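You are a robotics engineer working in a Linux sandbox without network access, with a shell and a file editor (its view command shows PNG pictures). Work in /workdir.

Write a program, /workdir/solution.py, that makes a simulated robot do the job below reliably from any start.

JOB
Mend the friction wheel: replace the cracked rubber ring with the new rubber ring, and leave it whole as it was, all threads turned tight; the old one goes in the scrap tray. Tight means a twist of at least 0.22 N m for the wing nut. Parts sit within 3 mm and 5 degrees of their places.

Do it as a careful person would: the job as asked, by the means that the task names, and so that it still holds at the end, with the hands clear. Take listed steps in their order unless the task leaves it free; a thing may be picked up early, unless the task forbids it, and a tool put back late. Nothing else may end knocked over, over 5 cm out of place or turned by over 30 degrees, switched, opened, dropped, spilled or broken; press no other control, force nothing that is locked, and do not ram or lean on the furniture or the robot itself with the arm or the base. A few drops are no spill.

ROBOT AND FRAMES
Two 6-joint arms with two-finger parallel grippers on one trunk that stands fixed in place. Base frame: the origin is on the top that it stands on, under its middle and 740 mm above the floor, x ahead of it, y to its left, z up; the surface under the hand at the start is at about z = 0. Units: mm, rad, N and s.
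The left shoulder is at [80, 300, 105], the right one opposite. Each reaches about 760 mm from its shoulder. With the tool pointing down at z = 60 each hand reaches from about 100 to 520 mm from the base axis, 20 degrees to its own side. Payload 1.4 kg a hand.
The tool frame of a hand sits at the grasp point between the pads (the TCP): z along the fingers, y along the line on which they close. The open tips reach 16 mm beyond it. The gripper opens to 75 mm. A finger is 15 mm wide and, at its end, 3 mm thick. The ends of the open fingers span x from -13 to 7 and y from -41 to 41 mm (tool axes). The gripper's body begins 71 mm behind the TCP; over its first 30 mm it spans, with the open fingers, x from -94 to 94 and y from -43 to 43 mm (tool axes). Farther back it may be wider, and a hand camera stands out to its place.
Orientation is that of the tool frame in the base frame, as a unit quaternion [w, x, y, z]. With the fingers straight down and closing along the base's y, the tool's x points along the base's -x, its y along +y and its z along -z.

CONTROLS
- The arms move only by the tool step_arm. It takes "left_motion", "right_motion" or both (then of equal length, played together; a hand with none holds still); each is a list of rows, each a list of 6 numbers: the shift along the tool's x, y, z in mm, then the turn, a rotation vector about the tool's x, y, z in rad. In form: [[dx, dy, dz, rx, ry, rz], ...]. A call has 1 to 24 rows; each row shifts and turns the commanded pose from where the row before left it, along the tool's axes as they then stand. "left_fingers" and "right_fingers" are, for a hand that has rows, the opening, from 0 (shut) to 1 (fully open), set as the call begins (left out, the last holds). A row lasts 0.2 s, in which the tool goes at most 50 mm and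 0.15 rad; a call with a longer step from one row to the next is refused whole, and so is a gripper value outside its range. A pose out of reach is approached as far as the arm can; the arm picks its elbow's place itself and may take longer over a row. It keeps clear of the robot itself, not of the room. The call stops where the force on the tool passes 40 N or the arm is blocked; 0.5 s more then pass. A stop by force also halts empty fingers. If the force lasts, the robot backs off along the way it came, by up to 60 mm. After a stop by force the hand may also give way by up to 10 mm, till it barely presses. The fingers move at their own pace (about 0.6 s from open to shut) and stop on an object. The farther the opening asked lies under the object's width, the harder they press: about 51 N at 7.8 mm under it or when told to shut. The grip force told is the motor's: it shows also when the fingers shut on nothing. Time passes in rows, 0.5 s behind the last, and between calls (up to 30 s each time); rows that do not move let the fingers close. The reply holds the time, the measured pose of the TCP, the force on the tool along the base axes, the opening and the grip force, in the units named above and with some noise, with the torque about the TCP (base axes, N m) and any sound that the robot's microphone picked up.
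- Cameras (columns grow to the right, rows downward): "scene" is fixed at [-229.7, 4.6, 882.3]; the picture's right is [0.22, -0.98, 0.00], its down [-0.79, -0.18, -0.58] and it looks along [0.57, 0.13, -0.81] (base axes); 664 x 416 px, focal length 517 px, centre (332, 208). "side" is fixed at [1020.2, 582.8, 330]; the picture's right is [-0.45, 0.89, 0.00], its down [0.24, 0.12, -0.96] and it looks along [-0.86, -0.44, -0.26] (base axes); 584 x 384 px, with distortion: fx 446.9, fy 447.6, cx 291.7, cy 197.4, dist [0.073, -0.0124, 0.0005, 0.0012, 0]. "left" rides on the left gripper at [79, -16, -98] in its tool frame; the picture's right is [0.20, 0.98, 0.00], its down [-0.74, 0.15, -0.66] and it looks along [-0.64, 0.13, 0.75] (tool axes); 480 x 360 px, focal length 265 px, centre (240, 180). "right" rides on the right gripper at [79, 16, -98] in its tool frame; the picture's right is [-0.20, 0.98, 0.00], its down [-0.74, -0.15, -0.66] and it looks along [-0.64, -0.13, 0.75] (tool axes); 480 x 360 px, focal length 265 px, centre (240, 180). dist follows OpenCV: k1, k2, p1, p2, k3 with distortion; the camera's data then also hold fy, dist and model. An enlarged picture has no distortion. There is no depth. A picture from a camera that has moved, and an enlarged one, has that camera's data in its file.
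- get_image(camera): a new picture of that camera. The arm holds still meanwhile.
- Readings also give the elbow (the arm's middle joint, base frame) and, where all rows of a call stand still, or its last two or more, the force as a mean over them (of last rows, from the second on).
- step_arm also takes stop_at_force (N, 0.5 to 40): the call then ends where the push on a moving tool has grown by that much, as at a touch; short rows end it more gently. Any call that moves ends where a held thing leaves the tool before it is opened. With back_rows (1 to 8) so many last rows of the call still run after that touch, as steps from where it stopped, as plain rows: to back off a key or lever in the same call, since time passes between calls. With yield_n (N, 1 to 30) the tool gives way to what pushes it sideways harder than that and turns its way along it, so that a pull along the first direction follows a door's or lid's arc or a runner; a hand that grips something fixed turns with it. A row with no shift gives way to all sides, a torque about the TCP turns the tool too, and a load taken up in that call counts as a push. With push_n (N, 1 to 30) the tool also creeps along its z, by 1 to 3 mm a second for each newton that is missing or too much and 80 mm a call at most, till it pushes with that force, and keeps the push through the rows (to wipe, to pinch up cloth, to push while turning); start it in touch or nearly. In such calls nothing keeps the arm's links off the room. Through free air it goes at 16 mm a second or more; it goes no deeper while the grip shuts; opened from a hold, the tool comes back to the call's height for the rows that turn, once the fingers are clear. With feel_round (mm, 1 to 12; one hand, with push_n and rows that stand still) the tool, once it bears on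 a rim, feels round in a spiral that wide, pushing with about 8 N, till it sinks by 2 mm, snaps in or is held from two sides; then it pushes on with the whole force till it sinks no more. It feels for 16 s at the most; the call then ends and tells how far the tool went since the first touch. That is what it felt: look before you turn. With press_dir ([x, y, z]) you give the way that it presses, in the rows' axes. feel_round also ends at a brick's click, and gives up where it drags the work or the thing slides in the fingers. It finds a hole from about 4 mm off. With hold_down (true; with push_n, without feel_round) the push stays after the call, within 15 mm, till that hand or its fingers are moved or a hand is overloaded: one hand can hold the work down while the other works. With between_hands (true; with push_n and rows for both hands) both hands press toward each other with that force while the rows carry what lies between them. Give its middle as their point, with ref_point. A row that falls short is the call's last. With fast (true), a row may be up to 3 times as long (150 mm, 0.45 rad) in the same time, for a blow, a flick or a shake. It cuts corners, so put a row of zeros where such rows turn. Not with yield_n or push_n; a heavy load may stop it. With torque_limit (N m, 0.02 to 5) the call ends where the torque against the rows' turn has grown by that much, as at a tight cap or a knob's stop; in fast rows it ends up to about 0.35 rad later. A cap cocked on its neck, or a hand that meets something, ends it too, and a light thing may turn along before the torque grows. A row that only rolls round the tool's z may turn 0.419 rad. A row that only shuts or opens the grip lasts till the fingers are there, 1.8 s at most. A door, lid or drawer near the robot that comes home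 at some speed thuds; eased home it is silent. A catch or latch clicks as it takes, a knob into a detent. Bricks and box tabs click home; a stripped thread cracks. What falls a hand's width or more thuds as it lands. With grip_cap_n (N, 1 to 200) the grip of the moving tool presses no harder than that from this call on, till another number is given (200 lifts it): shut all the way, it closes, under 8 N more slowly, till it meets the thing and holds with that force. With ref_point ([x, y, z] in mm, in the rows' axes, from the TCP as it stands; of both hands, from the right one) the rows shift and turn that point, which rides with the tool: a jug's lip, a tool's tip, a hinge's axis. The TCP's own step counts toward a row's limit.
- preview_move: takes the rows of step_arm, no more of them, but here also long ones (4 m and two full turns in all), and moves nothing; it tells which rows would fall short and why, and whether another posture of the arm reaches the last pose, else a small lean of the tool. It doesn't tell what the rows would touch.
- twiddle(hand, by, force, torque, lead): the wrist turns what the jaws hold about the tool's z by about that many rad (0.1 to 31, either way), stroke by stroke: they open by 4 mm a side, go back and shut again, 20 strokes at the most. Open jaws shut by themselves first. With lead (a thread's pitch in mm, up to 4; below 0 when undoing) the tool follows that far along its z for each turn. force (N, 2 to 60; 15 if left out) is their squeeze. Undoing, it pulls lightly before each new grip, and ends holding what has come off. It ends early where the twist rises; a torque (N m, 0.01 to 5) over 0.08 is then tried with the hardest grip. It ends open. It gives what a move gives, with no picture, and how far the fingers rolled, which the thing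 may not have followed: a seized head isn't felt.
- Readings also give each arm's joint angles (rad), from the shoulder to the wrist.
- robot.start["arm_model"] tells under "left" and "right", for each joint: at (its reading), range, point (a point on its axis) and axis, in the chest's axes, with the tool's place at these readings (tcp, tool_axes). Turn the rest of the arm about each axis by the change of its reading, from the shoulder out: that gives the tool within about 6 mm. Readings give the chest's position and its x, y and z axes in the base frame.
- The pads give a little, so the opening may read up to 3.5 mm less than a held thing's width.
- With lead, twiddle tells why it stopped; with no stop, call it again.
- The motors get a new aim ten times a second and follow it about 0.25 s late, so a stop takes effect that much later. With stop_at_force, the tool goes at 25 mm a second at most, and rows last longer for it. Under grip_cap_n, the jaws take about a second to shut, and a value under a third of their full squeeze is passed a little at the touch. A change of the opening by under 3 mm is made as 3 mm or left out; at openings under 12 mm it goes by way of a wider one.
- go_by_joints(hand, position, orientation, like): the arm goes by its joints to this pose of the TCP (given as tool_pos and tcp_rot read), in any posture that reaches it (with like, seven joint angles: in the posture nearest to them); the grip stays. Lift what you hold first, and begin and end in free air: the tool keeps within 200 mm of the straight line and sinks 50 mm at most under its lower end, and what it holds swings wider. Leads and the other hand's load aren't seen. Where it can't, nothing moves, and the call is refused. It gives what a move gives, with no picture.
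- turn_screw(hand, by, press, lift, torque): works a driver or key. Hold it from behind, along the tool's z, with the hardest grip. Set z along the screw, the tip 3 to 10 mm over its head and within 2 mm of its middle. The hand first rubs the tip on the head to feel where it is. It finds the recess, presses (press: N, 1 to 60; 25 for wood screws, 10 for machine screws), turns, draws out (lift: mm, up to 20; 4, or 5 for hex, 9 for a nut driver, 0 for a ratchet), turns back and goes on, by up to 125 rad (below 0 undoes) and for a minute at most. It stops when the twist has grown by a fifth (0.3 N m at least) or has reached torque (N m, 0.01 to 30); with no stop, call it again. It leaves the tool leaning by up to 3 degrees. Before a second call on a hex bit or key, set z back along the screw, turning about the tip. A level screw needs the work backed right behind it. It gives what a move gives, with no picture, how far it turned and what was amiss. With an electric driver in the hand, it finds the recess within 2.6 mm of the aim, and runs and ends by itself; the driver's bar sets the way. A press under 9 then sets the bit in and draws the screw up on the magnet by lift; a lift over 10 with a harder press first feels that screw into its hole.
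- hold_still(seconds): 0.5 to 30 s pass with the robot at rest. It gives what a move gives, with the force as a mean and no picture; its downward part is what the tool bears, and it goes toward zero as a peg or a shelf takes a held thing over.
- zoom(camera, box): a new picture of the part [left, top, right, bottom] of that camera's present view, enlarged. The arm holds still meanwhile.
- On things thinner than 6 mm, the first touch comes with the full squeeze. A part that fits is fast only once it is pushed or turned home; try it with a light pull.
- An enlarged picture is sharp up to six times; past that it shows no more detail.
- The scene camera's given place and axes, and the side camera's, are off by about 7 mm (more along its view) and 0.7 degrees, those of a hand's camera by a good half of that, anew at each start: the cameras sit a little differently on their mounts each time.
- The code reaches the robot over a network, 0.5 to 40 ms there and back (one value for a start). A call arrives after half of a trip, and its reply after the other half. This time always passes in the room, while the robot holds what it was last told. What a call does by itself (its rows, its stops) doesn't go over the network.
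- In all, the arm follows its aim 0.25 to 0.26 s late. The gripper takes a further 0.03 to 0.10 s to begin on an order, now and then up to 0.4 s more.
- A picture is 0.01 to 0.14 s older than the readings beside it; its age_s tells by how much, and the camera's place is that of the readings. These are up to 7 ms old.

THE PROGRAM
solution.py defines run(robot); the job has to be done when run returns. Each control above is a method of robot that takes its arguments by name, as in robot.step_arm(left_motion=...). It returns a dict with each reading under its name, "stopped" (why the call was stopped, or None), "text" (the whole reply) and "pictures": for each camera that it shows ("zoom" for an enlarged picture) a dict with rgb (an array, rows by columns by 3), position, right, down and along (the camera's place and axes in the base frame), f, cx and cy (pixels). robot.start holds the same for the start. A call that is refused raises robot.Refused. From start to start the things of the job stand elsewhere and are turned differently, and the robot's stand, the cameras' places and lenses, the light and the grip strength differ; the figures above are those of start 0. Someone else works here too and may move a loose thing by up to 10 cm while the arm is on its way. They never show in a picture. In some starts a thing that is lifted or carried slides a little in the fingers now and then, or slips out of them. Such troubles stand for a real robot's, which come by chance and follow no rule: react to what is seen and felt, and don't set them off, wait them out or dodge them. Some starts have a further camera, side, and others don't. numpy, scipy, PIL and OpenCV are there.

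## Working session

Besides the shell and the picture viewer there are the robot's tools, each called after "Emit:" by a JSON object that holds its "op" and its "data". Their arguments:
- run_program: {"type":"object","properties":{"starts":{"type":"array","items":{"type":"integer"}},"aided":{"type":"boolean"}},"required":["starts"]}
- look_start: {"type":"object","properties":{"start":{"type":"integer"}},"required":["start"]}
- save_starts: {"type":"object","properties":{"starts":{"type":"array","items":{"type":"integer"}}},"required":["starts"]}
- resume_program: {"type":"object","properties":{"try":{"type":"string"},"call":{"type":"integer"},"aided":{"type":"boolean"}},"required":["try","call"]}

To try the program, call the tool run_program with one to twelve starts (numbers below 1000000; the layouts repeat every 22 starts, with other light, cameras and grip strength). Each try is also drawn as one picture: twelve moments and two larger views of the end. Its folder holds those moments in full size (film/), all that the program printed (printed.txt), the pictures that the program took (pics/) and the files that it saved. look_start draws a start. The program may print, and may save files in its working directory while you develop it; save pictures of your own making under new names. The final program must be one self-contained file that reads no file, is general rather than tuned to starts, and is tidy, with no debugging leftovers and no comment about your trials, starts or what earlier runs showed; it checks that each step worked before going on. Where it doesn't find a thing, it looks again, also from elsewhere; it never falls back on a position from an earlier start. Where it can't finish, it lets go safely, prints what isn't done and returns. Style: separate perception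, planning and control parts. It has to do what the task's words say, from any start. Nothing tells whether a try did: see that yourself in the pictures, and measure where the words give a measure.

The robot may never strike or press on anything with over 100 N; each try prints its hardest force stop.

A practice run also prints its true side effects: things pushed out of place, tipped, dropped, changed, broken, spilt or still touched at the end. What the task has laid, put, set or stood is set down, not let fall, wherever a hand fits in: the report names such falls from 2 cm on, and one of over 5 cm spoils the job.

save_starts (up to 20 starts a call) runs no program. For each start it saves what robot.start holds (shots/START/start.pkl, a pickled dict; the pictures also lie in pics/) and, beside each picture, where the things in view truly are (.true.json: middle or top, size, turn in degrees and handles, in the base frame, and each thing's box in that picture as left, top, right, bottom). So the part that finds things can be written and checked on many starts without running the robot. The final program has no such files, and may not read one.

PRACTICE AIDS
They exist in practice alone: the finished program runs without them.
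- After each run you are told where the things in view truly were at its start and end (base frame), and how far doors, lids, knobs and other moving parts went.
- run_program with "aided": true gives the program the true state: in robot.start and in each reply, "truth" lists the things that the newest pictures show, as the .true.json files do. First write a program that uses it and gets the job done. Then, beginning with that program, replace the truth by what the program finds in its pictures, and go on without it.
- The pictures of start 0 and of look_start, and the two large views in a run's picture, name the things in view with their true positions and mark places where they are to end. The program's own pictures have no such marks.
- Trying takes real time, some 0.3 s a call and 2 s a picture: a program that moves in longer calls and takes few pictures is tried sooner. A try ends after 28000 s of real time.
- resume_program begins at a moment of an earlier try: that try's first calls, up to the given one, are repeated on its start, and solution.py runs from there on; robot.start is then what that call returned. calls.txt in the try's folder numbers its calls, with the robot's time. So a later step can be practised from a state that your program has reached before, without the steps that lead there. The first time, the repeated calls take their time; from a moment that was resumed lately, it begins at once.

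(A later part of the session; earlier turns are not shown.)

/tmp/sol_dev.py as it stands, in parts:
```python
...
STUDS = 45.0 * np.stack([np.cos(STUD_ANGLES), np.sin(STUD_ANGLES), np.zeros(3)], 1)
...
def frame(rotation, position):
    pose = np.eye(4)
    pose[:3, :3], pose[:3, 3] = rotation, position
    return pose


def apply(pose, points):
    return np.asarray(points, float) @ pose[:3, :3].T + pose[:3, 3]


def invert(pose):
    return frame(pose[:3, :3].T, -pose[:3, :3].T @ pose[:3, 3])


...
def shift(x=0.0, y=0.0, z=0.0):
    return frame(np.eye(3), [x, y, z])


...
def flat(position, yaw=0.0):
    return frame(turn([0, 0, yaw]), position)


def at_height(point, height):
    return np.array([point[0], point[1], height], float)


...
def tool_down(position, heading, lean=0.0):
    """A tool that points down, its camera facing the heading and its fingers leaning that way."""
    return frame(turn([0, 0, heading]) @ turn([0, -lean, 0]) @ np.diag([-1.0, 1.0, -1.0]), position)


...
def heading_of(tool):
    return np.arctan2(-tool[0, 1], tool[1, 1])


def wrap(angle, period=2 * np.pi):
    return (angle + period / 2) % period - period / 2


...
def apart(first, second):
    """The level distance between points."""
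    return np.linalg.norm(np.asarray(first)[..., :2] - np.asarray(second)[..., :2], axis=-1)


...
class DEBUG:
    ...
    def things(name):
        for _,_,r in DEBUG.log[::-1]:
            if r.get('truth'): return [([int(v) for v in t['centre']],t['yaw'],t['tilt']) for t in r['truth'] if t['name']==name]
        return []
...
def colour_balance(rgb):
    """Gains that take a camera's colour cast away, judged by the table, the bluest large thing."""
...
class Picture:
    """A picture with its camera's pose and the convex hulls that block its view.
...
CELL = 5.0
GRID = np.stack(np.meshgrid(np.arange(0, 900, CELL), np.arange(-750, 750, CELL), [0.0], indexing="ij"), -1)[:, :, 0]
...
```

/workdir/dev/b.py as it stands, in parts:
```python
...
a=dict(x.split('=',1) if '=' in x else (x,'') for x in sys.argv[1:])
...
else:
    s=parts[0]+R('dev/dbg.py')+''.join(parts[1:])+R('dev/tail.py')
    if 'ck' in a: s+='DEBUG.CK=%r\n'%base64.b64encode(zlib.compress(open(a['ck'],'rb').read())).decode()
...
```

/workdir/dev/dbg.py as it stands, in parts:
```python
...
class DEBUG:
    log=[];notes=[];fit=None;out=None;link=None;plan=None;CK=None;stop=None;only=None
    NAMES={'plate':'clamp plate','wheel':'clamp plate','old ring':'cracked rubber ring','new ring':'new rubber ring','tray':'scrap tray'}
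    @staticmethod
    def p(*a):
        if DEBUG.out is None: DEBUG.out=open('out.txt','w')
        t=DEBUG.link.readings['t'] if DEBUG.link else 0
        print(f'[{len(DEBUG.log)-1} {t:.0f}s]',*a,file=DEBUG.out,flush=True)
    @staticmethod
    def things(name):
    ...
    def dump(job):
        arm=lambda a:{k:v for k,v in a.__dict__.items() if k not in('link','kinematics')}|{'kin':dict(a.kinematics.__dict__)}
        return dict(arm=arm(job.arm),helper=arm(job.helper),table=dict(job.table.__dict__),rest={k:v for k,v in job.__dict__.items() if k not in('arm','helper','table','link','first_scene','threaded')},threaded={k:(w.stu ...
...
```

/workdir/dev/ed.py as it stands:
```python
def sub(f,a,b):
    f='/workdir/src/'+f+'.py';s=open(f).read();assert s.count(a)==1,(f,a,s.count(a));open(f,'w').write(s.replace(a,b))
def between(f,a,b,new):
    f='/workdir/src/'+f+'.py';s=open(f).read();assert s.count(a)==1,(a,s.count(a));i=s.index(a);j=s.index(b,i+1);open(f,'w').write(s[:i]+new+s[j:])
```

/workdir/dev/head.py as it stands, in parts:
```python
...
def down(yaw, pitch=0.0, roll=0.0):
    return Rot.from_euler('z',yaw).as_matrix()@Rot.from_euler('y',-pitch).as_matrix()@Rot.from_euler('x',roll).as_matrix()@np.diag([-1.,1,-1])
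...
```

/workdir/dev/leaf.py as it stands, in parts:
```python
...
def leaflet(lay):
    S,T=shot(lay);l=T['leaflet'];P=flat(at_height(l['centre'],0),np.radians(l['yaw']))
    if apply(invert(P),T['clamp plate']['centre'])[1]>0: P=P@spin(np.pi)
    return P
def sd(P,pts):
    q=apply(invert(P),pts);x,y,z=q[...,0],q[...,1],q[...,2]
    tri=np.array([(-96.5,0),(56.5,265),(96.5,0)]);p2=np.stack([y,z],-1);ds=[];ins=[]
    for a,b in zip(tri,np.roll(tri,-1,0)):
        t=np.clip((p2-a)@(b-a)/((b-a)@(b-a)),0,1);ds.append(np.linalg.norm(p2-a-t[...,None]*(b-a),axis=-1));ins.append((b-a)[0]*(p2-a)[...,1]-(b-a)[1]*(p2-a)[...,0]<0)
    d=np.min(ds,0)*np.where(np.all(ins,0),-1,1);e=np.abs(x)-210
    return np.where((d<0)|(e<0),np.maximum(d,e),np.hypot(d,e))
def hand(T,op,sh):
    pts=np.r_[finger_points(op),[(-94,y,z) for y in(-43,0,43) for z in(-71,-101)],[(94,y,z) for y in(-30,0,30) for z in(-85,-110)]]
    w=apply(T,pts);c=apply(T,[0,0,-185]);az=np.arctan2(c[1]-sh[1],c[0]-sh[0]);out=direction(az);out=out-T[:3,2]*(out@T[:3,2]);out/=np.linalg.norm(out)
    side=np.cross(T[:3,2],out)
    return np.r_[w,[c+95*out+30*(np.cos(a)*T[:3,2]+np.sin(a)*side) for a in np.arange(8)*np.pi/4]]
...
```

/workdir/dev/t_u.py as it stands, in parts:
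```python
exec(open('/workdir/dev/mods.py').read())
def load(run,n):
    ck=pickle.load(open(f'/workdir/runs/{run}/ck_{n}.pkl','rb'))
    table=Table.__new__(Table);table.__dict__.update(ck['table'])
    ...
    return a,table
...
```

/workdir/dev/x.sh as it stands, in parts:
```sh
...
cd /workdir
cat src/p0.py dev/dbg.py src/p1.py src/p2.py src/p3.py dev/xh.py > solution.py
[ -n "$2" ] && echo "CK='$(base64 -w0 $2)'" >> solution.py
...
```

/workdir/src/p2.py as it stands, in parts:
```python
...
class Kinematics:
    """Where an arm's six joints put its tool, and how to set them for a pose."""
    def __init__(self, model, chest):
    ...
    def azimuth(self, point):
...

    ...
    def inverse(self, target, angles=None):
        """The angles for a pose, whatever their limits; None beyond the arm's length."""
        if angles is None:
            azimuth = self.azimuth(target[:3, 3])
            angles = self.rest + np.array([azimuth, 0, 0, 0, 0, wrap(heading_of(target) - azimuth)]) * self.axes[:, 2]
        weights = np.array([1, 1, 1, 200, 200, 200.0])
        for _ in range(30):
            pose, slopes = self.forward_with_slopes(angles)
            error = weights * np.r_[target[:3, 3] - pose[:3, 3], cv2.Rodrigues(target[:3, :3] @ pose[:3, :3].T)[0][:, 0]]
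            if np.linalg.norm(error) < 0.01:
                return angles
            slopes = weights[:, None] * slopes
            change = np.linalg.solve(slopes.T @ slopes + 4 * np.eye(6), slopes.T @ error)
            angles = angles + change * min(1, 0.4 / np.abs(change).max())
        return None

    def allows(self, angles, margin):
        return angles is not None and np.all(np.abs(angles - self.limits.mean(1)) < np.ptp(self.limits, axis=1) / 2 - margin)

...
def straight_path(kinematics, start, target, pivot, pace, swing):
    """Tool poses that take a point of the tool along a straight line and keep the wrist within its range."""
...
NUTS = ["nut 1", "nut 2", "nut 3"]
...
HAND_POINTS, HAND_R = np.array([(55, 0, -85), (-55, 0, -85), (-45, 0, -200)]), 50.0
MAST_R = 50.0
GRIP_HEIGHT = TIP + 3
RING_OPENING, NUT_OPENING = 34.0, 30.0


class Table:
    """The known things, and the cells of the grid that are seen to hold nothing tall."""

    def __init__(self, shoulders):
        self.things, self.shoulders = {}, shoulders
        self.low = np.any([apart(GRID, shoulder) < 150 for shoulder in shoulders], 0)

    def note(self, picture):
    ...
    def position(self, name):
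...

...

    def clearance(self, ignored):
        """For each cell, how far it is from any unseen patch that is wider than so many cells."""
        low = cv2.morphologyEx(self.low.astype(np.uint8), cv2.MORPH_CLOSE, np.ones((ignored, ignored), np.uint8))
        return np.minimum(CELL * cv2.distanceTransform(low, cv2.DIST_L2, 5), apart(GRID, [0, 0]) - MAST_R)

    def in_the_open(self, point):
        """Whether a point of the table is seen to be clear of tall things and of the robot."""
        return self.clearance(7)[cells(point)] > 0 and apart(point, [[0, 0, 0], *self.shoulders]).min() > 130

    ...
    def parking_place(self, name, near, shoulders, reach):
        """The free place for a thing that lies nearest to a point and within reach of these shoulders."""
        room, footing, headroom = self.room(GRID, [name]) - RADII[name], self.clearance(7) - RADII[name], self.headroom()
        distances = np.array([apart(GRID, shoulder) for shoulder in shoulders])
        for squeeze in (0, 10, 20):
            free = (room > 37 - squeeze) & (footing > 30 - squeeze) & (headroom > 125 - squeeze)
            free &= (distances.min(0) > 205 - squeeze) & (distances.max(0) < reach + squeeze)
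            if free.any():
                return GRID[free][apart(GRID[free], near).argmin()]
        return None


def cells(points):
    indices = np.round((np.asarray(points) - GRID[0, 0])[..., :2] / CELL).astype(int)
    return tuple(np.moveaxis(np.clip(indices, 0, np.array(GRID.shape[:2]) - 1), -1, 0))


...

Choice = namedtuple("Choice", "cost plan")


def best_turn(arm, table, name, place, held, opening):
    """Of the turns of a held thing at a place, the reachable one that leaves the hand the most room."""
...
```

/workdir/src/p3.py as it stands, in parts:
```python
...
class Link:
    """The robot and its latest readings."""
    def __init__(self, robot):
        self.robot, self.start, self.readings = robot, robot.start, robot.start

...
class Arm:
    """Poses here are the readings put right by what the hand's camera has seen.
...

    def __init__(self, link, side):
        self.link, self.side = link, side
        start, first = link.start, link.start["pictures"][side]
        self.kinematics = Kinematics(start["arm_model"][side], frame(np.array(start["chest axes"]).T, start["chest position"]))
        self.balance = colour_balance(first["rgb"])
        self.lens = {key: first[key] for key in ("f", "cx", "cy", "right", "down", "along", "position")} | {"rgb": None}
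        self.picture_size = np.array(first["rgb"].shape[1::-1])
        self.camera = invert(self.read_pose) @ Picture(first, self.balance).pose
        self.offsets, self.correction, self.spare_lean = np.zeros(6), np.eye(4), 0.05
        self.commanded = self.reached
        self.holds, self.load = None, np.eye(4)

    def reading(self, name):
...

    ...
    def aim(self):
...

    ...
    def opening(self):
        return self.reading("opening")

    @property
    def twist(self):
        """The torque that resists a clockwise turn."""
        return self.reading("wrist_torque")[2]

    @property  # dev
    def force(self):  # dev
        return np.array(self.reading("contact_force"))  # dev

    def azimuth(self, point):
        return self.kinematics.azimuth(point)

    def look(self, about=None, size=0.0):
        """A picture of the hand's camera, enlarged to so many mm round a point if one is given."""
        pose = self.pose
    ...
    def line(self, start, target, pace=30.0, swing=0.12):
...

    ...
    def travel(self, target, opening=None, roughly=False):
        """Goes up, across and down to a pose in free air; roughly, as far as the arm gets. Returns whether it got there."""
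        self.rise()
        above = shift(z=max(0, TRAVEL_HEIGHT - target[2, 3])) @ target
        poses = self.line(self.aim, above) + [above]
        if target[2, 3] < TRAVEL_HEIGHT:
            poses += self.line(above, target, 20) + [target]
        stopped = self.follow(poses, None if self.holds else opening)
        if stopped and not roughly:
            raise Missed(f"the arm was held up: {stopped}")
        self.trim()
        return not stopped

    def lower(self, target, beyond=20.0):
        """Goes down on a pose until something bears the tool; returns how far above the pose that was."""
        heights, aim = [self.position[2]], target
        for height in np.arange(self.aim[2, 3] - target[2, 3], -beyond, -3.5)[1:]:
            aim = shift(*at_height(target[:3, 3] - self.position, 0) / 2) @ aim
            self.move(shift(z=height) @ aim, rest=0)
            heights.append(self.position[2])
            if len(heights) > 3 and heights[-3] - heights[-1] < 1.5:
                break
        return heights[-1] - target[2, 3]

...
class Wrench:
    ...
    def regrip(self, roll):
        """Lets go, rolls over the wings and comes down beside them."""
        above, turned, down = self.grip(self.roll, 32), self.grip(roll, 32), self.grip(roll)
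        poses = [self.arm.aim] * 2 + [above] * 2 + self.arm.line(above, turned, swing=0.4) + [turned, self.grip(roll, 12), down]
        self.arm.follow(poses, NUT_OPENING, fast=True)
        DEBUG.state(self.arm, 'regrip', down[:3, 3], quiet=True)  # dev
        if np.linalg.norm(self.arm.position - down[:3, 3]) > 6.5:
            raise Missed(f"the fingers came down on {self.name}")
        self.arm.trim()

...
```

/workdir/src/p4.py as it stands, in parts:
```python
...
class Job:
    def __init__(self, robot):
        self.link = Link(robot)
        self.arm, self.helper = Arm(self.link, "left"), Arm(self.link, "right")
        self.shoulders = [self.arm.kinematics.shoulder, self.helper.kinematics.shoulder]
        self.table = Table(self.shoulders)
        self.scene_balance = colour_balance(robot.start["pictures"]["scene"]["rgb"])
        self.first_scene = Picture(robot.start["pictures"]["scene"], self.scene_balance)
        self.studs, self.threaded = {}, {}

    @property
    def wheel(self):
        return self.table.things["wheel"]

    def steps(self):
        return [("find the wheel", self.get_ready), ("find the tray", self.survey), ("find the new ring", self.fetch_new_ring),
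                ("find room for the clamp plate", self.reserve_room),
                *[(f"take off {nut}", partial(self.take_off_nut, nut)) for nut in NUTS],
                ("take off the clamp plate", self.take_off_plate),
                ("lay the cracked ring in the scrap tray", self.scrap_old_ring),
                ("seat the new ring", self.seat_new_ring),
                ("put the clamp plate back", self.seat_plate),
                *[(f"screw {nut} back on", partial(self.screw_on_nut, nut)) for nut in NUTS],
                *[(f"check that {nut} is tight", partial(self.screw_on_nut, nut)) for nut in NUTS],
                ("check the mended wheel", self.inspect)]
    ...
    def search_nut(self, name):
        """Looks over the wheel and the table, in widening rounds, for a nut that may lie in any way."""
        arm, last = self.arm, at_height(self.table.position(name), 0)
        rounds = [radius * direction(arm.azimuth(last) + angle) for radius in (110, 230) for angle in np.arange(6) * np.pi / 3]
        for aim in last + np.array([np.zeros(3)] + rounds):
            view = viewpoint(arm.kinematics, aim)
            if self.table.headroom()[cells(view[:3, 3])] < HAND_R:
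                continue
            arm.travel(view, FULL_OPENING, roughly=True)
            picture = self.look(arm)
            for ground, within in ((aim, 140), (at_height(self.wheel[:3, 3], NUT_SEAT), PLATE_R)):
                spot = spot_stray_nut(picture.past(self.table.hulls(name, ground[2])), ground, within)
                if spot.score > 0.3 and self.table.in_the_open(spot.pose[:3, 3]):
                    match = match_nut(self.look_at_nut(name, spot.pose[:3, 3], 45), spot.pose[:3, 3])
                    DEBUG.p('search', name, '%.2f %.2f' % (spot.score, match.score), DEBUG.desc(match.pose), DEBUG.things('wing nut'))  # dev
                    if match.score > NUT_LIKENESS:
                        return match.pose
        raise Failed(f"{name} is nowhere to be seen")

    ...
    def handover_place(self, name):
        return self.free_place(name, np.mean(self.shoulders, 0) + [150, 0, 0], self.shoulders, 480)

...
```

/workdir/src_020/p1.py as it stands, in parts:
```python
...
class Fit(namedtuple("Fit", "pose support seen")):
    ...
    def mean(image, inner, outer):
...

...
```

```bash
cd /workdir && cat dev/tail.py && python - <<'E'
exec(open('dev/ed.py').read())
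sub('p2','''    def __init__(self, shoulders):
        self.things, self.shoulders = {}, shoulders
        self.low = np.any([apart(GRID, shoulder) < 150 for shoulder in shoulders], 0)
''','''    def __init__(self, shoulders):
        self.things, self.shoulders = {}, shoulders
        self.low = np.any([apart(GRID, shoulder) < 150 for shoulder in shoulders], 0)
''')
between('p2','    def clearance(self, ignored):','    def in_the_open','''    def clearance(self, ignored):
        """For each cell, how far it is from any unseen patch that is wider than so many cells, its corners included."""
        unseen = cv2.morphologyEx((~self.low).astype(np.uint8), cv2.MORPH_OPEN, np.ones((3, 3), np.uint8))
        cores = cv2.erode(unseen, np.ones((ignored, ignored), np.uint8))
        wide = unseen & cv2.dilate(cores, np.ones((2 * ignored - 1, 2 * ignored - 1), np.uint8))
        return np.minimum(CELL * cv2.distanceTransform(1 - wide, cv2.DIST_L2, 5), apart(GRID, [0, 0]) - MAST_R)

''')
sub('p2','(headroom > 125 - squeeze)','(headroom > BERTH - squeeze)')
sub('p2','MAST_R = 50.0\n','MAST_R, BERTH = 50.0, 125.0\n')
sub('p2','''def cells(points):''','''    def skirting(self, poses, shoulder):
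        """A path, bowed in towards the shoulder if it would pass nearer to something tall than its ends lie."""
        points, headroom = np.array([pose[:3, 3] for pose in poses]), self.headroom()
        radii = apart(points, shoulder)
        inwards = (shoulder - points) * [1, 1, 0] / radii[:, None]
        wanted = np.minimum(np.linspace(*headroom[cells(points[[0, -1]])], len(points)), BERTH)
        choices = []
        for bow in np.linspace(0, 0.45, 6) * apart(points[0], points[-1]):
            shifts = inwards * np.clip(radii - 240, 0, bow * np.sin(np.linspace(0, np.pi, len(points))).clip(0))[:, None]
            choices.append(Choice((wanted - headroom[cells(points + shifts)]).max() + 0.2 * bow, shifts))
        DEBUG.bow = np.linalg.norm(min(choices, key=lambda choice: choice.cost).plan, axis=1).max()  # dev
        return [shift(*offset) @ pose for offset, pose in zip(min(choices, key=lambda choice: choice.cost).plan, poses)]


def cells(points):''')
s=open('src/p2.py').read()
s=s.replace('        return None\n\n\n    def skirting','        return None\n\n    def skirting')
s=s.replace('Choice = namedtuple("Choice", "cost plan")\n\n\n','').replace('RING_OPENING, NUT_OPENING = 34.0, 30.0\n','RING_OPENING, NUT_OPENING = 34.0, 30.0\nChoice = namedtuple("Choice", "cost plan")\n')
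open('src/p2.py','w').write(s)
E
cat > dev/t_q.py <<'E'
exec(open('/workdir/dev/t_u.py').read().split("if __name__")[0])
exec(open('/workdir/dev/leaf.py').read().split("if __name__")[0].split('\n',1)[1])
seen=set()
for run in sorted([g[5:] for a in ('030','031','032','035') for g in glob.glob(f'runs/{a}_start*')],key=lambda r:int(r.split('start')[1])%22):
    lay=int(run.split('start')[1])%22;P=leaflet(lay)
    arm,table=load(run,15);sh=arm.kinematics.shoulder;out=[]
    place=table.parking_place('plate',table.position('wheel'),[sh],370)
    if place is None: print(lay,run,'NO PLATE');continue
    table.place("plate's place",flat(place));out.append('plate %s'%place[:2])
    held=invert(tool_down([0,0,17],0.0))
    for k,name in enumerate(NUTS):
        stud=table.position(name).copy()
        place=table.parking_place(name,stud,[sh],370)
        if place is None: out.append('NONE');continue
        pose=best_turn(arm,table,name,flat(place),held,30).plan;tool=pose@invert(held);table.place(name,pose)
        d=sd(P,hand(tool,30,sh)).min();up=shift(z=83)@tool;dd=[];bows=[]
        for s in STUDS:
            s=apply(table.things['wheel'],s)
            for roll in (0,1.6):
                end=tool_down(at_height(s,100),arm.azimuth(s)+roll)
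                path=table.skirting([up]+straight_path(arm.kinematics,up,end,np.zeros(3),30,.12),sh);bows.append(DEBUG.bow)
                dd.append(min(sd(P,hand(U,30,sh)).min() for U in path))
        out.append('%s r%.0f d%.0f/%.0f b%.0f'%(place[:2],np.degrees(wrap(heading_of(tool)-arm.azimuth(place))),d,min(dd),max(bows)))
    print(lay,run[-8:],' | '.join(out))
E
python dev/t_q.py
```

```text
_run=run
def run(robot):
    t=_tm.time();DEBUG.log.append(('start',{},robot.start))
    if DEBUG.CK:
        import base64,zlib
        ck=DEBUG.CK=_pk.loads(zlib.decompress(base64.b64decode(DEBUG.CK)))
        def init(job,robot):
            job.link=Link(robot);job.link.call('hold_still',seconds=0.5);job.__dict__.update(ck['rest'])
            job.table=Table.__new__(Table);job.table.__dict__.update(ck['table'])
            for k in('arm','helper'):
                a=Arm.__new__(Arm);kin=Kinematics.__new__(Kinematics);kin.__dict__.update(ck[k].pop('kin'));a.__dict__.update(ck[k]);a.kinematics=kin;a.link=job.link;setattr(job,k,a)
            job.first_scene=job.scene();job.threaded={k:Wrench(job.arm,k,*v) for k,v in ck.get('threaded',{}).items()}
        Job.__init__=init
    try: _run(robot)
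    except SystemExit: pass
    except Exception: DEBUG.p('CRASH',_tb.format_exc())
    finally: DEBUG.p('real',_tm.time()-t);DEBUG.save()
0 _start66 plate [160. 115.] | [290. 205.] r20 d216/121 b0 | [265. 275.] r0 d277/121 b0 | [275. 400.] r0 d382/121 b0
0 _start88 plate [255. 235.] | [200. 120.] r-40 d222/121 b0 | [255. 385.] r0 d384/121 b0 | [320. 430.] r0 d374/121 b0
1 _start67 plate [255. 400.] | [290. 520.] r-20 d335/71 b0 | [270.  30.] r0 d71/44 b76 | [225. -30.] r0 d159/70 b77
1 _start89 plate [255. 400.] | [285. 520.] r-10 d354/72 b0 | [275.  35.] r0 d63/40 b77 | [230. -25.] r0 d151/67 b84
2 _start68 plate [270. 310.] | [165. 120.] r-10 d225/157 b0 | [205.  35.] r0 d147/157 b0 | [275.   0.] r0 d85/126 b12
2 _start90 plate [270. 310.] | [165. 120.] r-10 d225/157 b0 | [205.  35.] r0 d147/157 b0 | [270.   0.] r0 d88/129 b0
3 _start69 plate [310. 370.] | [425. 320.] r0 d167/131 b0 | [250. 140.] r-10 d168/131 b0 | [340.  70.] r0 d71/111 b0
3 _start91 plate [310. 370.] | [425. 320.] r0 d167/131 b9 | [250. 140.] r-10 d168/131 b0 | [340.  70.] r40 d71/113 b0
4 _start70 plate [285. 295.] | [420. 330.] r0 d232/128 b0 | [355. 100.] r0 d87/127 b14 | [310. 170.] r-30 d163/128 b0
4 _start92 plate [345. 355.] | [310. 235.] r-70 d205/128 b0 | [340. 115.] r0 d105/128 b0 | [285. 165.] r0 d168/128 b0
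5 _start71 plate [270. 355.] | [395. 365.] r0 d212/136 b0 | [310. 140.] r0 d155/136 b0 | [360.  85.] r0 d92/130 b15
5 _start93 plate [305. 385.] | [275. 265.] r70 d292/136 b0 | [310. 140.] r0 d155/136 b0 | [360.  85.] r0 d92/130 b0
6 _start72 plate [260. 220.] | [405. 325.] r0 d215/113 b0 | [345. 105.] r0 d108/113 b8 | [330. 325.] r0 d264/113 b0
6 _start94 plate [360. 360.] | [315. 240.] r70 d262/113 b0 | [345. 105.] r0 d108/113 b0 | [300. 165.] r-20 d173/113 b0
7 _start73 plate [275. 295.] | [400. 300.] r0 d242/160 b0 | [320.  65.] r0 d151/160 b0 | [275. 145.] r-30 d224/160 b0
7 _start95 plate [275. 295.] | [400. 300.] r0 d242/160 b0 | [335.  55.] r0 d136/160 b0 | [285. 110.] r-10 d199/160 b0
8 _start52 plate [290. 300.] | [425. 330.] r0 d254/159 b0 | [310. 165.] r-30 d214/159 b0 | [380. 390.] r0 d336/159 b0
8 _start74 plate [290. 300.] | [425. 330.] r0 d254/159 b0 | [315. 150.] r-20 d203/159 b0 | [380. 390.] r0 d336/159 b0
8 _start96 plate [360. 360.] | [315. 245.] r60 d314/159 b0 | [315. 150.] r-20 d203/159 b0 | [255. 195.] r0 d268/159 b0
9 _start53 plate [420. 380.] | [335. 115.] r0 d124/95 b0 | [320.  40.] r0 d95/95 b0 | [260. 105.] r0 d170/95 b0
9 _start75 plate [420. 380.] | [335. 115.] r0 d124/95 b0 | [320.  40.] r0 d95/95 b0 | [260. 105.] r0 d170/95 b0
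10 _start54 plate [295. 380.] | [420. 365.] r0 d173/86 b13 | [325. 130.] r-30 d53/86 b28 | [280. 190.] r-30 d113/86 b31
10 _start76 plate [295. 380.] | [420. 365.] r0 d173/86 b26 | [295. 160.] r-10 d90/86 b0 | [270. 230.] r-50 d141/86 b0
11 _start55 plate [230.  10.] | [425. 255.] r0 d147/139 b0 | [200. 130.] r-10 d183/139 b0 | [370. 410.] r0 d312/139 b0
11 _start77 plate [230.  10.] | [425. 255.] r0 d147/139 b0 | [200. 130.] r-10 d183/139 b0 | [370. 410.] r0 d312/139 b0
12 _start56 plate [260. 345.] | [390. 365.] r0 d237/146 b0 | [295. 160.] r-10 d172/146 b0 | [370. 105.] r0 d89/129 b0
12 _start78 plate [360. 410.] | [290. 305.] r40 d304/147 b0 | [295. 160.] r-10 d172/147 b0 | [370. 105.] r0 d89/129 b0
12 _start78 plate [260. 345.] | [390. 365.] r0 d237/147 b0 | [295. 160.] r-10 d172/147 b0 | [370. 105.] r0 d89/129 b0
13 _start57 plate [200.  40.] | [335. 345.] r10 d237/124 b0 | [265. 375.] r0 d309/124 b0 | [390. 400.] r0 d231/124 b0
13 _start79 plate [205.  30.] | [340. 350.] r10 d236/123 b0 | [270. 375.] r0 d304/123 b0 | [395. 405.] r0 d233/123 b0
14 _start58 plate [310. 265.] | [230. 170.] r70 d299/151 b0 | [205.  50.] r0 d195/151 b0 | [415. 200.] r0 d164/151 b0
14 _start80 plate [310. 265.] | [230. 170.] r70 d299/151 b0 | [205.  50.] r0 d195/151 b0 | [415. 200.] r0 d164/151 b0
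15 _start59 plate [275. 285.] | [240. 165.] r-50 d263/156 b0 | [400. 305.] r20 d249/156 b0 | [365. 370.] r0 d307/156 b0
15 _start81 plate [275. 285.] | [240. 165.] r-50 d263/156 b0 | [400. 305.] r10 d240/156 b0 | [365. 370.] r0 d307/156 b0
16 _start60 plate [265. 250.] | [405. 325.] r0 d222/128 b0 | [345. 105.] r0 d136/128 b0 | [335. 355.] r0 d295/128 b0
16 _start82 plate [260. 230.] | [405. 325.] r0 d222/128 b0 | [345. 105.] r0 d136/128 b0 | [330. 335.] r0 d284/128 b0
17 _start61 plate [265. 285.] | [275. 150.] r-30 d244/177 b0 | [210. 115.] r0 d271/177 b0 | [350. 380.] r20 d383/177 b0
17 _start83 plate [270. 290.] | [270. 165.] r-30 d258/177 b0 | [215. 115.] r0 d268/177 b0 | [350. 385.] r10 d374/177 b0
17 _start83 plate [270. 290.] | [270. 165.] r-30 d258/177 b0 | [215. 115.] r0 d268/177 b0 | [350. 385.] r10 d374/177 b0
18 _start62 plate [185.  90.] | [340. 245.] r10 d246/153 b0 | [285.  10.] r0 d131/153 b0 | [415. 255.] r-10 d199/153 b0
18 _start84 plate [335. 295.] | [255. 190.] r70 d308/153 b0 | [270.  25.] r0 d150/153 b0 | [235.  95.] r-20 d212/153 b0
19 _start63 plate [275. 280.] | [235. 160.] r-50 d228/134 b0 | [240.  85.] r-10 d174/134 b0 | [400. 290.] r30 d253/134 b0
19 _start85 plate [275. 280.] | [235. 160.] r-50 d228/134 b0 | [240.  85.] r-10 d174/134 b0 | [400. 295.] r20 d245/134 b0
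20 _start64 plate [310. 295.] | [250. 180.] r-70 d251/109 b0 | [200. 125.] r0 d234/109 b0 | [345. 415.] r0 d262/109 b0
20 _start86 plate [310. 295.] | [250. 180.] r-70 d251/109 b0 | [200. 125.] r0 d234/109 b0 | [345. 415.] r0 d262/109 b0
21 _start65 plate [ 335. -310.] | [ 240. -100.] r10 d219/162 b0 | [ 250. -185.] r70 d281/162 b0 | [ 170. -125.] r0 d284/162 b0
21 _start87 plate [ 335. -310.] | [ 240. -100.] r10 d219/162 b0 | [ 250. -185.] r70 d281/162 b0 | [ 170. -125.] r0 d284/162 b0
21 start109 plate [ 335. -310.] | [ 240. -100.] r10 d219/162 b0 | [ 250. -185.] r70 d281/162 b0 | [ 170. -125.] r0 d284/162 b0
```

```bash
cd /workdir && python - <<'E'
exec(open('dev/ed.py').read())
sub('p2','''        self.things, self.shoulders = {}, shoulders
        self.low = np.any([apart(GRID, shoulder) < 150 for shoulder in shoulders], 0)
''','''        self.shoulders = shoulders
        self.forget()

    def forget(self):
        self.things = {}
        self.low = np.any([apart(GRID, shoulder) < 150 for shoulder in self.shoulders], 0)
''')
sub('p3','''    def __init__(self, link, side):
        self.link, self.side = link, side
        start, first = link.start, link.start["pictures"][side]
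        self.kinematics = Kinematics(start["arm_model"][side], frame(np.array(start["chest axes"]).T, start["chest position"]))
''','''    def __init__(self, link, side, kinematics, table):
        self.link, self.side, self.kinematics, self.table = link, side, kinematics, table
        first = link.readings["pictures"][side]
''')
sub('p3','self.robot, self.start, self.readings = robot, robot.start, robot.start','self.robot, self.readings = robot, robot.start')
sub('p3','''    @property  # dev
    def force(self):  # dev''','''    @property
    def borne(self):
        """Whether something pushes the tool up."""
        return self.reading("contact_force")[2] > 1.5

    @property  # dev
    def force(self):  # dev''')
sub('p3','''        poses = self.line(self.aim, above) + [above]
''','''        poses = self.table.skirting([self.aim] + self.line(self.aim, above), self.kinematics.shoulder)[1:] + [above]
        if DEBUG.bow > 1: DEBUG.p('bow %.0f' % DEBUG.bow, self.aim[:3, 3], above[:3, 3])  # dev
''')
sub('p3','''            if len(heights) > 3 and heights[-3] - heights[-1] < 1.5:
''','''            span = 3 if self.borne else 5
            if len(heights) > span and heights[-span] - heights[-1] < 1.5:
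''')
sub('p3','''        if np.linalg.norm(self.arm.position - down[:3, 3]) > 6.5:
''','''        if np.linalg.norm(self.arm.position - down[:3, 3]) > (6.5 if self.arm.borne else 9):
''')
sub('p4','''        self.link = Link(robot)
        self.arm, self.helper = Arm(self.link, "left"), Arm(self.link, "right")
        self.shoulders = [self.arm.kinematics.shoulder, self.helper.kinematics.shoulder]
        self.table = Table(self.shoulders)
        self.scene_balance = colour_balance(robot.start["pictures"]["scene"]["rgb"])
        self.first_scene = Picture(robot.start["pictures"]["scene"], self.scene_balance)
''','''        start = robot.start
        chest = frame(np.array(start["chest axes"]).T, start["chest position"])
        models = {side: Kinematics(start["arm_model"][side], chest) for side in ("left", "right")}
        self.link, self.table = Link(robot), Table([model.shoulder for model in models.values()])
        self.arm, self.helper = (Arm(self.link, side, model, self.table) for side, model in models.items())
        self.scene_balance = colour_balance(start["pictures"]["scene"]["rgb"])
        self.first_scene = Picture(start["pictures"]["scene"], self.scene_balance)
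''')
sub('p4','''        self.table = Table(self.shoulders)
        self.table.place("wheel"''','''        self.table.forget()
        self.table.place("wheel"''')
sub('p4','np.mean(self.shoulders, 0) + [150, 0, 0], self.shoulders, 480)','np.mean(self.table.shoulders, 0) + [150, 0, 0], self.table.shoulders, 480)')
sub('p4','[cells(view[:3, 3])] < HAND_R:','[cells(view[:3, 3])] < 0.7 * BERTH:')
s=open('dev/dbg.py').read().replace("if k not in('link','kinematics')}","if k not in('link','kinematics','table')}").replace('only=None','only=None;bow=0');open('dev/dbg.py','w').write(s)
s=open('dev/tail.py').read().replace('a.link=job.link;','a.link=job.link;a.table=job.table;');open('dev/tail.py','w').write(s)
s=open('dev/t_u.py').read().replace('a.kinematics=kin','a.kinematics=kin;a.table=table');open('dev/t_u.py','w').write(s)
E
grep -n "self.shoulders\|link.start" src/p3.py src/p4.py; sed -n '/def skirting/,/^def cells/p' src/p2.py; python dev/b.py
```

```text
    def skirting(self, poses, shoulder):
        """A path, bowed in towards the shoulder if it would pass nearer to something tall than its ends lie."""
        points, headroom = np.array([pose[:3, 3] for pose in poses]), self.headroom()
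        radii = apart(points, shoulder)
        inwards = (shoulder - points) * [1, 1, 0] / radii[:, None]
        wanted = np.minimum(np.linspace(*headroom[cells(points[[0, -1]])], len(points)), BERTH)
        choices = []
        for bow in np.linspace(0, 0.45, 6) * apart(points[0], points[-1]):
            shifts = inwards * np.clip(radii - 240, 0, bow * np.sin(np.linspace(0, np.pi, len(points))).clip(0))[:, None]
            choices.append(Choice((wanted - headroom[cells(points + shifts)]).max() + 0.2 * bow, shifts))
        DEBUG.bow = np.linalg.norm(min(choices, key=lambda choice: choice.cost).plan, axis=1).max()  # dev
        return [shift(*offset) @ pose for offset, pose in zip(min(choices, key=lambda choice: choice.cost).plan, poses)]


def cells(points):
```

Emit:
{"op": "run_program", "data": {"starts": [89,111,97,98,99,100,101,102,103,104,105,106]}}

```text
start 89: the program ran to its end; ended at 1046 s after 564 calls; force stops 0; side effects: none; picture: runs/037_start89/film.png
truly, at the start (base frame, mm): new rubber ring middle [145.0, 78.0, 8.0], turned -43.0 degrees; clamp plate middle [332.0, 233.0, 56.0], turned -135.0 degrees; wing nut middle [301.0, 202.0, 59.0], turned -135.0 degrees; wing nut middle [376.0, 222.0, 59.0], turned -135.0 degrees; wing nut middle [321.0, 277.0, 59.0], turned -135.0 degrees; cracked rubber ring middle [332.0, 233.0, 38.0], turned -135.0 degrees; scrap top [473.0, 499.0, 4.0], turned -155.0 degrees; leaflet middle [591.0, 147.0, 133.0], turned -149.0 degrees; scrap tray middle [473.0, 499.0, 15.0], turned -155.0 degrees
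truly, at the end (base frame, mm): new rubber ring middle [333.0, 233.0, 38.0], turned -5.0 degrees; clamp plate middle [332.0, 233.0, 56.0], turned -134.0 degrees; wing nut middle [301.0, 202.0, 58.0], turned -143.0 degrees; wing nut middle [376.0, 222.0, 58.0], turned -133.0 degrees; wing nut middle [321.0, 277.0, 58.0], turned -122.0 degrees; cracked rubber ring middle [475.0, 498.0, 12.0], turned -24.0 degrees; scrap top [474.0, 499.0, 4.0], turned -155.0 degrees; scrap tray middle [474.0, 499.0, 15.0], turned -155.0 degrees; leaflet middle [591.0, 147.0, 133.0], turned -149.0 degrees

start 111: the program ran to its end; ended at 1038 s after 559 calls; force stops 0; side effects: none; picture: runs/037_start111/film.png
truly, at the start (base frame, mm): new rubber ring middle [145.0, 78.0, 8.0], turned -43.0 degrees; clamp plate middle [332.0, 233.0, 56.0], turned -135.0 degrees; wing nut middle [301.0, 202.0, 59.0], turned -135.0 degrees; wing nut middle [376.0, 222.0, 59.0], turned -135.0 degrees; wing nut middle [321.0, 277.0, 59.0], turned -135.0 degrees; cracked rubber ring middle [332.0, 233.0, 38.0], turned -135.0 degrees; scrap top [473.0, 499.0, 4.0], turned -155.0 degrees; leaflet middle [591.0, 147.0, 133.0], turned -149.0 degrees; scrap tray middle [473.0, 499.0, 15.0], turned -155.0 degrees
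truly, at the end (base frame, mm): new rubber ring middle [333.0, 233.0, 38.0], turned -6.0 degrees; clamp plate middle [333.0, 233.0, 56.0], turned -134.0 degrees; wing nut middle [301.0, 202.0, 58.0], turned -136.0 degrees; wing nut middle [376.0, 222.0, 58.0], turned 154.0 degrees; wing nut middle [321.0, 277.0, 58.0], turned -121.0 degrees; cracked rubber ring middle [470.0, 498.0, 12.0], turned -25.0 degrees; scrap top [473.0, 499.0, 4.0], turned -155.0 degrees; scrap tray middle [473.0, 499.0, 15.0], turned -155.0 degrees; leaflet middle [591.0, 147.0, 133.0], turned -149.0 degrees

start 97: the program ran to its end; ended at 1184 s after 638 calls; force stops 0; side effects: none; picture: runs/037_start97/film.png
truly, at the start (base frame, mm): new rubber ring middle [281.0, 237.0, 8.0], turned 50.0 degrees; clamp plate middle [438.0, 198.0, 56.0], turned -135.0 degrees; wing nut middle [407.0, 166.0, 59.0], turned -135.0 degrees; wing nut middle [482.0, 186.0, 59.0], turned -135.0 degrees; wing nut middle [427.0, 241.0, 59.0], turned -135.0 degrees; cracked rubber ring middle [438.0, 198.0, 38.0], turned -135.0 degrees; scrap top [681.0, 305.0, 4.0], turned -134.0 degrees; scrap tray middle [681.0, 305.0, 15.0], turned -134.0 degrees; leaflet middle [557.0, -68.0, 133.0], turned -126.0 degrees
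truly, at the end (base frame, mm): new rubber ring middle [438.0, 197.0, 38.0], turned 33.0 degrees; clamp plate middle [439.0, 197.0, 56.0], turned -135.0 degrees; wing nut middle [407.0, 166.0, 58.0], turned -136.0 degrees; wing nut middle [482.0, 186.0, 58.0], turned -128.0 degrees; wing nut middle [427.0, 241.0, 58.0], turned -121.0 degrees; cracked rubber ring middle [676.0, 307.0, 12.0], turned -93.0 degrees; scrap top [681.0, 305.0, 4.0], turned -134.0 degrees; leaflet middle [557.0, -68.0, 133.0], turned -126.0 degrees

start 98: the program ran to its end; ended at 19 s after 14 calls; force stops 0; side effects: none; picture: runs/037_start98/film.png
truly, at the start (base frame, mm): new rubber ring middle [247.0, -38.0, 8.0], turned -112.0 degrees; clamp plate middle [403.0, 233.0, 56.0], turned -135.0 degrees; wing nut middle [371.0, 202.0, 59.0], turned -135.0 degrees; wing nut middle [447.0, 222.0, 59.0], turned -135.0 degrees; wing nut middle [391.0, 277.0, 59.0], turned -135.0 degrees; cracked rubber ring middle [403.0, 233.0, 38.0], turned -135.0 degrees; scrap top [559.0, 503.0, 4.0], turned -108.0 degrees; scrap tray middle [559.0, 503.0, 15.0], turned -108.0 degrees; leaflet middle [656.0, 135.0, 133.0], turned -143.0 degrees
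truly, at the end (base frame, mm): new rubber ring middle [247.0, -38.0, 8.0], turned -112.0 degrees; clamp plate middle [403.0, 233.0, 56.0], turned -135.0 degrees; wing nut middle [371.0, 202.0, 59.0], turned -135.0 degrees; wing nut middle [447.0, 222.0, 59.0], turned -135.0 degrees; wing nut middle [391.0, 277.0, 59.0], turned -135.0 degrees; cracked rubber ring middle [403.0, 233.0, 38.0], turned -135.0 degrees; scrap top [559.0, 503.0, 4.0], turned -108.0 degrees; scrap tray middle [559.0, 503.0, 15.0], turned -108.0 degrees
Stopped, as the left camera shows its fingers too poorly. Not done: find the wheel; find the tray; find the new ring; find room for the clamp plate; take off nut 1; take off nut 2; take off nut 3; take off the clamp plate; lay the cracked ring in the scrap tray; seat the new ring; put the clamp plate back; screw nut 1 back on; screw nut 2 back on; screw nut 3 back on; check that nut 1 is tight; check that nut 2 is tight; check that nut 3 is tight; check the mended wheel.

start 99: the program ran to its end; ended at 1026 s after 561 calls; force stops 0; side effects: none; picture: runs/037_start99/film.png
truly, at the start (base frame, mm): new rubber ring middle [301.0, 294.0, 8.0], turned 139.0 degrees; clamp plate middle [332.0, 163.0, 56.0], turned -135.0 degrees; wing nut middle [301.0, 131.0, 59.0], turned -135.0 degrees; wing nut middle [376.0, 151.0, 59.0], turned -135.0 degrees; wing nut middle [321.0, 206.0, 59.0], turned -135.0 degrees; cracked rubber ring middle [332.0, 163.0, 38.0], turned -135.0 degrees; scrap top [572.0, 349.0, 4.0], turned -148.0 degrees; scrap tray middle [572.0, 349.0, 15.0], turned -148.0 degrees; leaflet middle [577.0, -24.0, 133.0], turned -141.0 degrees
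truly, at the end (base frame, mm): new rubber ring middle [334.0, 162.0, 38.0], turned 107.0 degrees; clamp plate middle [333.0, 162.0, 56.0], turned -135.0 degrees; wing nut middle [301.0, 131.0, 58.0], turned 30.0 degrees; wing nut middle [376.0, 151.0, 58.0], turned 37.0 degrees; wing nut middle [321.0, 206.0, 58.0], turned -140.0 degrees; cracked rubber ring middle [569.0, 352.0, 12.0], turned -163.0 degrees; scrap top [572.0, 349.0, 4.0], turned -148.0 degrees; scrap tray middle [572.0, 349.0, 15.0], turned -148.0 degrees

start 100: the program ran to its end; ended at 1039 s after 574 calls; force stops 0; side effects: none; picture: runs/037_start100/film.png
truly, at the start (base frame, mm): new rubber ring middle [205.0, 28.0, 8.0], turned -14.0 degrees; clamp plate middle [403.0, 233.0, 56.0], turned -135.0 degrees; wing nut middle [371.0, 202.0, 59.0], turned -135.0 degrees; wing nut middle [447.0, 222.0, 59.0], turned -135.0 degrees; wing nut middle [391.0, 277.0, 59.0], turned -135.0 degrees; cracked rubber ring middle [403.0, 233.0, 38.0], turned -135.0 degrees; scrap top [595.0, 374.0, 4.0], turned -107.0 degrees; scrap tray middle [595.0, 374.0, 15.0], turned -107.0 degrees; leaflet middle [679.0, 77.0, 133.0], turned -132.0 degrees
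truly, at the end (base frame, mm): new rubber ring middle [403.0, 233.0, 38.0], turned 10.0 degrees; clamp plate middle [404.0, 233.0, 56.0], turned -135.0 degrees; wing nut middle [371.0, 202.0, 58.0], turned -141.0 degrees; wing nut middle [447.0, 222.0, 58.0], turned -123.0 degrees; wing nut middle [391.0, 277.0, 58.0], turned -123.0 degrees; cracked rubber ring middle [589.0, 372.0, 12.0], turned -67.0 degrees; scrap top [595.0, 374.0, 4.0], turned -107.0 degrees; scrap tray middle [595.0, 374.0, 15.0], turned -107.0 degrees

start 101: the program ran to its end; ended at 1028 s after 567 calls; force stops 0; side effects: none; picture: runs/037_start101/film.png
truly, at the start (base frame, mm): new rubber ring middle [256.0, 250.0, 8.0], turned 76.0 degrees; clamp plate middle [368.0, 127.0, 56.0], turned -135.0 degrees; wing nut middle [336.0, 95.0, 59.0], turned -135.0 degrees; wing nut middle [411.0, 116.0, 59.0], turned -135.0 degrees; wing nut middle [356.0, 171.0, 59.0], turned -135.0 degrees; cracked rubber ring middle [368.0, 127.0, 38.0], turned -135.0 degrees; scrap top [514.0, 309.0, 4.0], turned -135.0 degrees; scrap tray middle [514.0, 309.0, 15.0], turned -135.0 degrees; leaflet middle [618.0, -14.0, 133.0], turned -116.0 degrees
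truly, at the end (base frame, mm): new rubber ring middle [369.0, 128.0, 38.0], turned 56.0 degrees; clamp plate middle [367.0, 127.0, 56.0], turned -135.0 degrees; wing nut middle [336.0, 95.0, 58.0], turned 25.0 degrees; wing nut middle [411.0, 116.0, 58.0], turned 34.0 degrees; wing nut middle [356.0, 171.0, 58.0], turned 35.0 degrees; cracked rubber ring middle [511.0, 312.0, 12.0], turned -81.0 degrees; scrap top [514.0, 309.0, 4.0], turned -135.0 degrees; scrap tray middle [514.0, 309.0, 15.0], turned -135.0 degrees

start 102: the program ran to its end; ended at 1038 s after 566 calls; force stops 0; side effects: none; picture: runs/037_start102/film.png
truly, at the start (base frame, mm): new rubber ring middle [207.0, -81.0, 8.0], turned 91.0 degrees; clamp plate middle [332.0, 92.0, 56.0], turned -135.0 degrees; wing nut middle [301.0, 60.0, 59.0], turned -135.0 degrees; wing nut middle [376.0, 80.0, 59.0], turned -135.0 degrees; wing nut middle [321.0, 135.0, 59.0], turned -135.0 degrees; cracked rubber ring middle [332.0, 92.0, 38.0], turned -135.0 degrees; scrap top [599.0, 260.0, 4.0], turned -146.0 degrees; scrap tray middle [599.0, 260.0, 15.0], turned -146.0 degrees; leaflet middle [625.0, -66.0, 133.0], turned -137.0 degrees
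truly, at the end (base frame, mm): new rubber ring middle [333.0, 92.0, 38.0], turned 125.0 degrees; clamp plate middle [333.0, 92.0, 56.0], turned -135.0 degrees; wing nut middle [301.0, 60.0, 58.0], turned 11.0 degrees; wing nut middle [376.0, 80.0, 58.0], turned -84.0 degrees; wing nut middle [321.0, 135.0, 58.0], turned 28.0 degrees; cracked rubber ring middle [594.0, 266.0, 12.0], turned -102.0 degrees; scrap top [599.0, 260.0, 4.0], turned -146.0 degrees; scrap tray middle [599.0, 260.0, 15.0], turned -146.0 degrees

start 103: the program ran to its end; ended at 1057 s after 552 calls; force stops 0; side effects: none; picture: runs/037_start103/film.png
truly, at the start (base frame, mm): new rubber ring middle [208.0, 21.0, 8.0], turned 40.0 degrees; clamp plate middle [368.0, 127.0, 56.0], turned -135.0 degrees; wing nut middle [336.0, 95.0, 59.0], turned -135.0 degrees; wing nut middle [411.0, 116.0, 59.0], turned -135.0 degrees; wing nut middle [356.0, 171.0, 59.0], turned -135.0 degrees; cracked rubber ring middle [368.0, 127.0, 38.0], turned -135.0 degrees; scrap top [565.0, 226.0, 4.0], turned -141.0 degrees; scrap tray middle [565.0, 226.0, 15.0], turned -141.0 degrees; leaflet middle [652.0, -32.0, 133.0], turned -131.0 degrees
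truly, at the end (base frame, mm): new rubber ring middle [368.0, 127.0, 38.0], turned 64.0 degrees; clamp plate middle [368.0, 127.0, 56.0], turned -135.0 degrees; wing nut middle [336.0, 95.0, 58.0], turned 34.0 degrees; wing nut middle [411.0, 116.0, 58.0], turned 41.0 degrees; wing nut middle [356.0, 171.0, 58.0], turned -134.0 degrees; cracked rubber ring middle [558.0, 232.0, 12.0], turned -154.0 degrees; scrap top [565.0, 226.0, 4.0], turned -141.0 degrees; scrap tray middle [565.0, 226.0, 15.0], turned -141.0 degrees

start 104: the program ran to its end; ended at 1043 s after 568 calls; force stops 0; side effects: none; picture: runs/037_start104/film.png
truly, at the start (base frame, mm): new rubber ring middle [207.0, 28.0, 8.0], turned -159.0 degrees; clamp plate middle [438.0, 198.0, 56.0], turned -135.0 degrees; wing nut middle [407.0, 166.0, 59.0], turned -135.0 degrees; wing nut middle [482.0, 186.0, 59.0], turned -135.0 degrees; wing nut middle [427.0, 241.0, 59.0], turned -135.0 degrees; cracked rubber ring middle [438.0, 198.0, 38.0], turned -135.0 degrees; scrap top [591.0, 418.0, 4.0], turned -124.0 degrees; scrap tray middle [591.0, 418.0, 15.0], turned -124.0 degrees; leaflet middle [658.0, 8.0, 133.0], turned -130.0 degrees
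truly, at the end (base frame, mm): new rubber ring middle [439.0, 198.0, 38.0], turned -129.0 degrees; clamp plate middle [438.0, 199.0, 56.0], turned -135.0 degrees; wing nut middle [407.0, 166.0, 58.0], turned -138.0 degrees; wing nut middle [482.0, 186.0, 58.0], turned -126.0 degrees; wing nut middle [427.0, 241.0, 58.0], turned -123.0 degrees; cracked rubber ring middle [596.0, 420.0, 12.0], turned -79.0 degrees; scrap top [591.0, 418.0, 4.0], turned -124.0 degrees; scrap tray middle [591.0, 418.0, 15.0], turned -124.0 degrees

start 105: the program ran to its end; ended at 1062 s after 574 calls; force stops 0; side effects: none; picture: runs/037_start105/film.png
truly, at the start (base frame, mm): new rubber ring middle [255.0, -23.0, 8.0], turned -18.0 degrees; clamp plate middle [403.0, 163.0, 56.0], turned -135.0 degrees; wing nut middle [371.0, 131.0, 59.0], turned -135.0 degrees; wing nut middle [447.0, 151.0, 59.0], turned -135.0 degrees; wing nut middle [391.0, 206.0, 59.0], turned -135.0 degrees; cracked rubber ring middle [403.0, 163.0, 38.0], turned -135.0 degrees; scrap top [534.0, 366.0, 4.0], turned -122.0 degrees; scrap tray middle [534.0, 366.0, 15.0], turned -122.0 degrees; leaflet middle [679.0, -44.0, 133.0], turned -133.0 degrees
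truly, at the end (base frame, mm): new rubber ring middle [403.0, 163.0, 38.0], turned 1.0 degrees; clamp plate middle [403.0, 163.0, 56.0], turned -135.0 degrees; wing nut middle [371.0, 131.0, 58.0], turned 33.0 degrees; wing nut middle [447.0, 151.0, 58.0], turned 79.0 degrees; wing nut middle [391.0, 206.0, 58.0], turned 40.0 degrees; cracked rubber ring middle [525.0, 366.0, 12.0], turned -134.0 degrees; scrap top [534.0, 366.0, 4.0], turned -122.0 degrees; scrap tray middle [534.0, 366.0, 15.0], turned -122.0 degrees

start 106: the program ran to its end; ended at 1026 s after 566 calls; force stops 0; side effects: none; picture: runs/037_start106/film.png
truly, at the start (base frame, mm): new rubber ring middle [149.0, -97.0, 8.0], turned 80.0 degrees; clamp plate middle [368.0, 127.0, 56.0], turned -135.0 degrees; wing nut middle [336.0, 95.0, 59.0], turned -135.0 degrees; wing nut middle [411.0, 116.0, 59.0], turned -135.0 degrees; wing nut middle [356.0, 171.0, 59.0], turned -135.0 degrees; cracked rubber ring middle [368.0, 127.0, 38.0], turned -135.0 degrees; scrap top [583.0, 258.0, 4.0], turned -112.0 degrees; scrap tray middle [583.0, 258.0, 15.0], turned -112.0 degrees; leaflet middle [585.0, -110.0, 133.0], turned -135.0 degrees
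truly, at the end (base frame, mm): new rubber ring middle [368.0, 127.0, 38.0], turned 121.0 degrees; clamp plate middle [368.0, 126.0, 56.0], turned -135.0 degrees; wing nut middle [336.0, 95.0, 58.0], turned 26.0 degrees; wing nut middle [411.0, 116.0, 58.0], turned 29.0 degrees; wing nut middle [356.0, 171.0, 58.0], turned 54.0 degrees; cracked rubber ring middle [578.0, 260.0, 12.0], turned -67.0 degrees; scrap top [583.0, 258.0, 4.0], turned -112.0 degrees; leaflet middle [585.0, -110.0, 133.0], turned -135.0 degrees; scrap tray middle [583.0, 258.0, 15.0], turned -112.0 degrees
```

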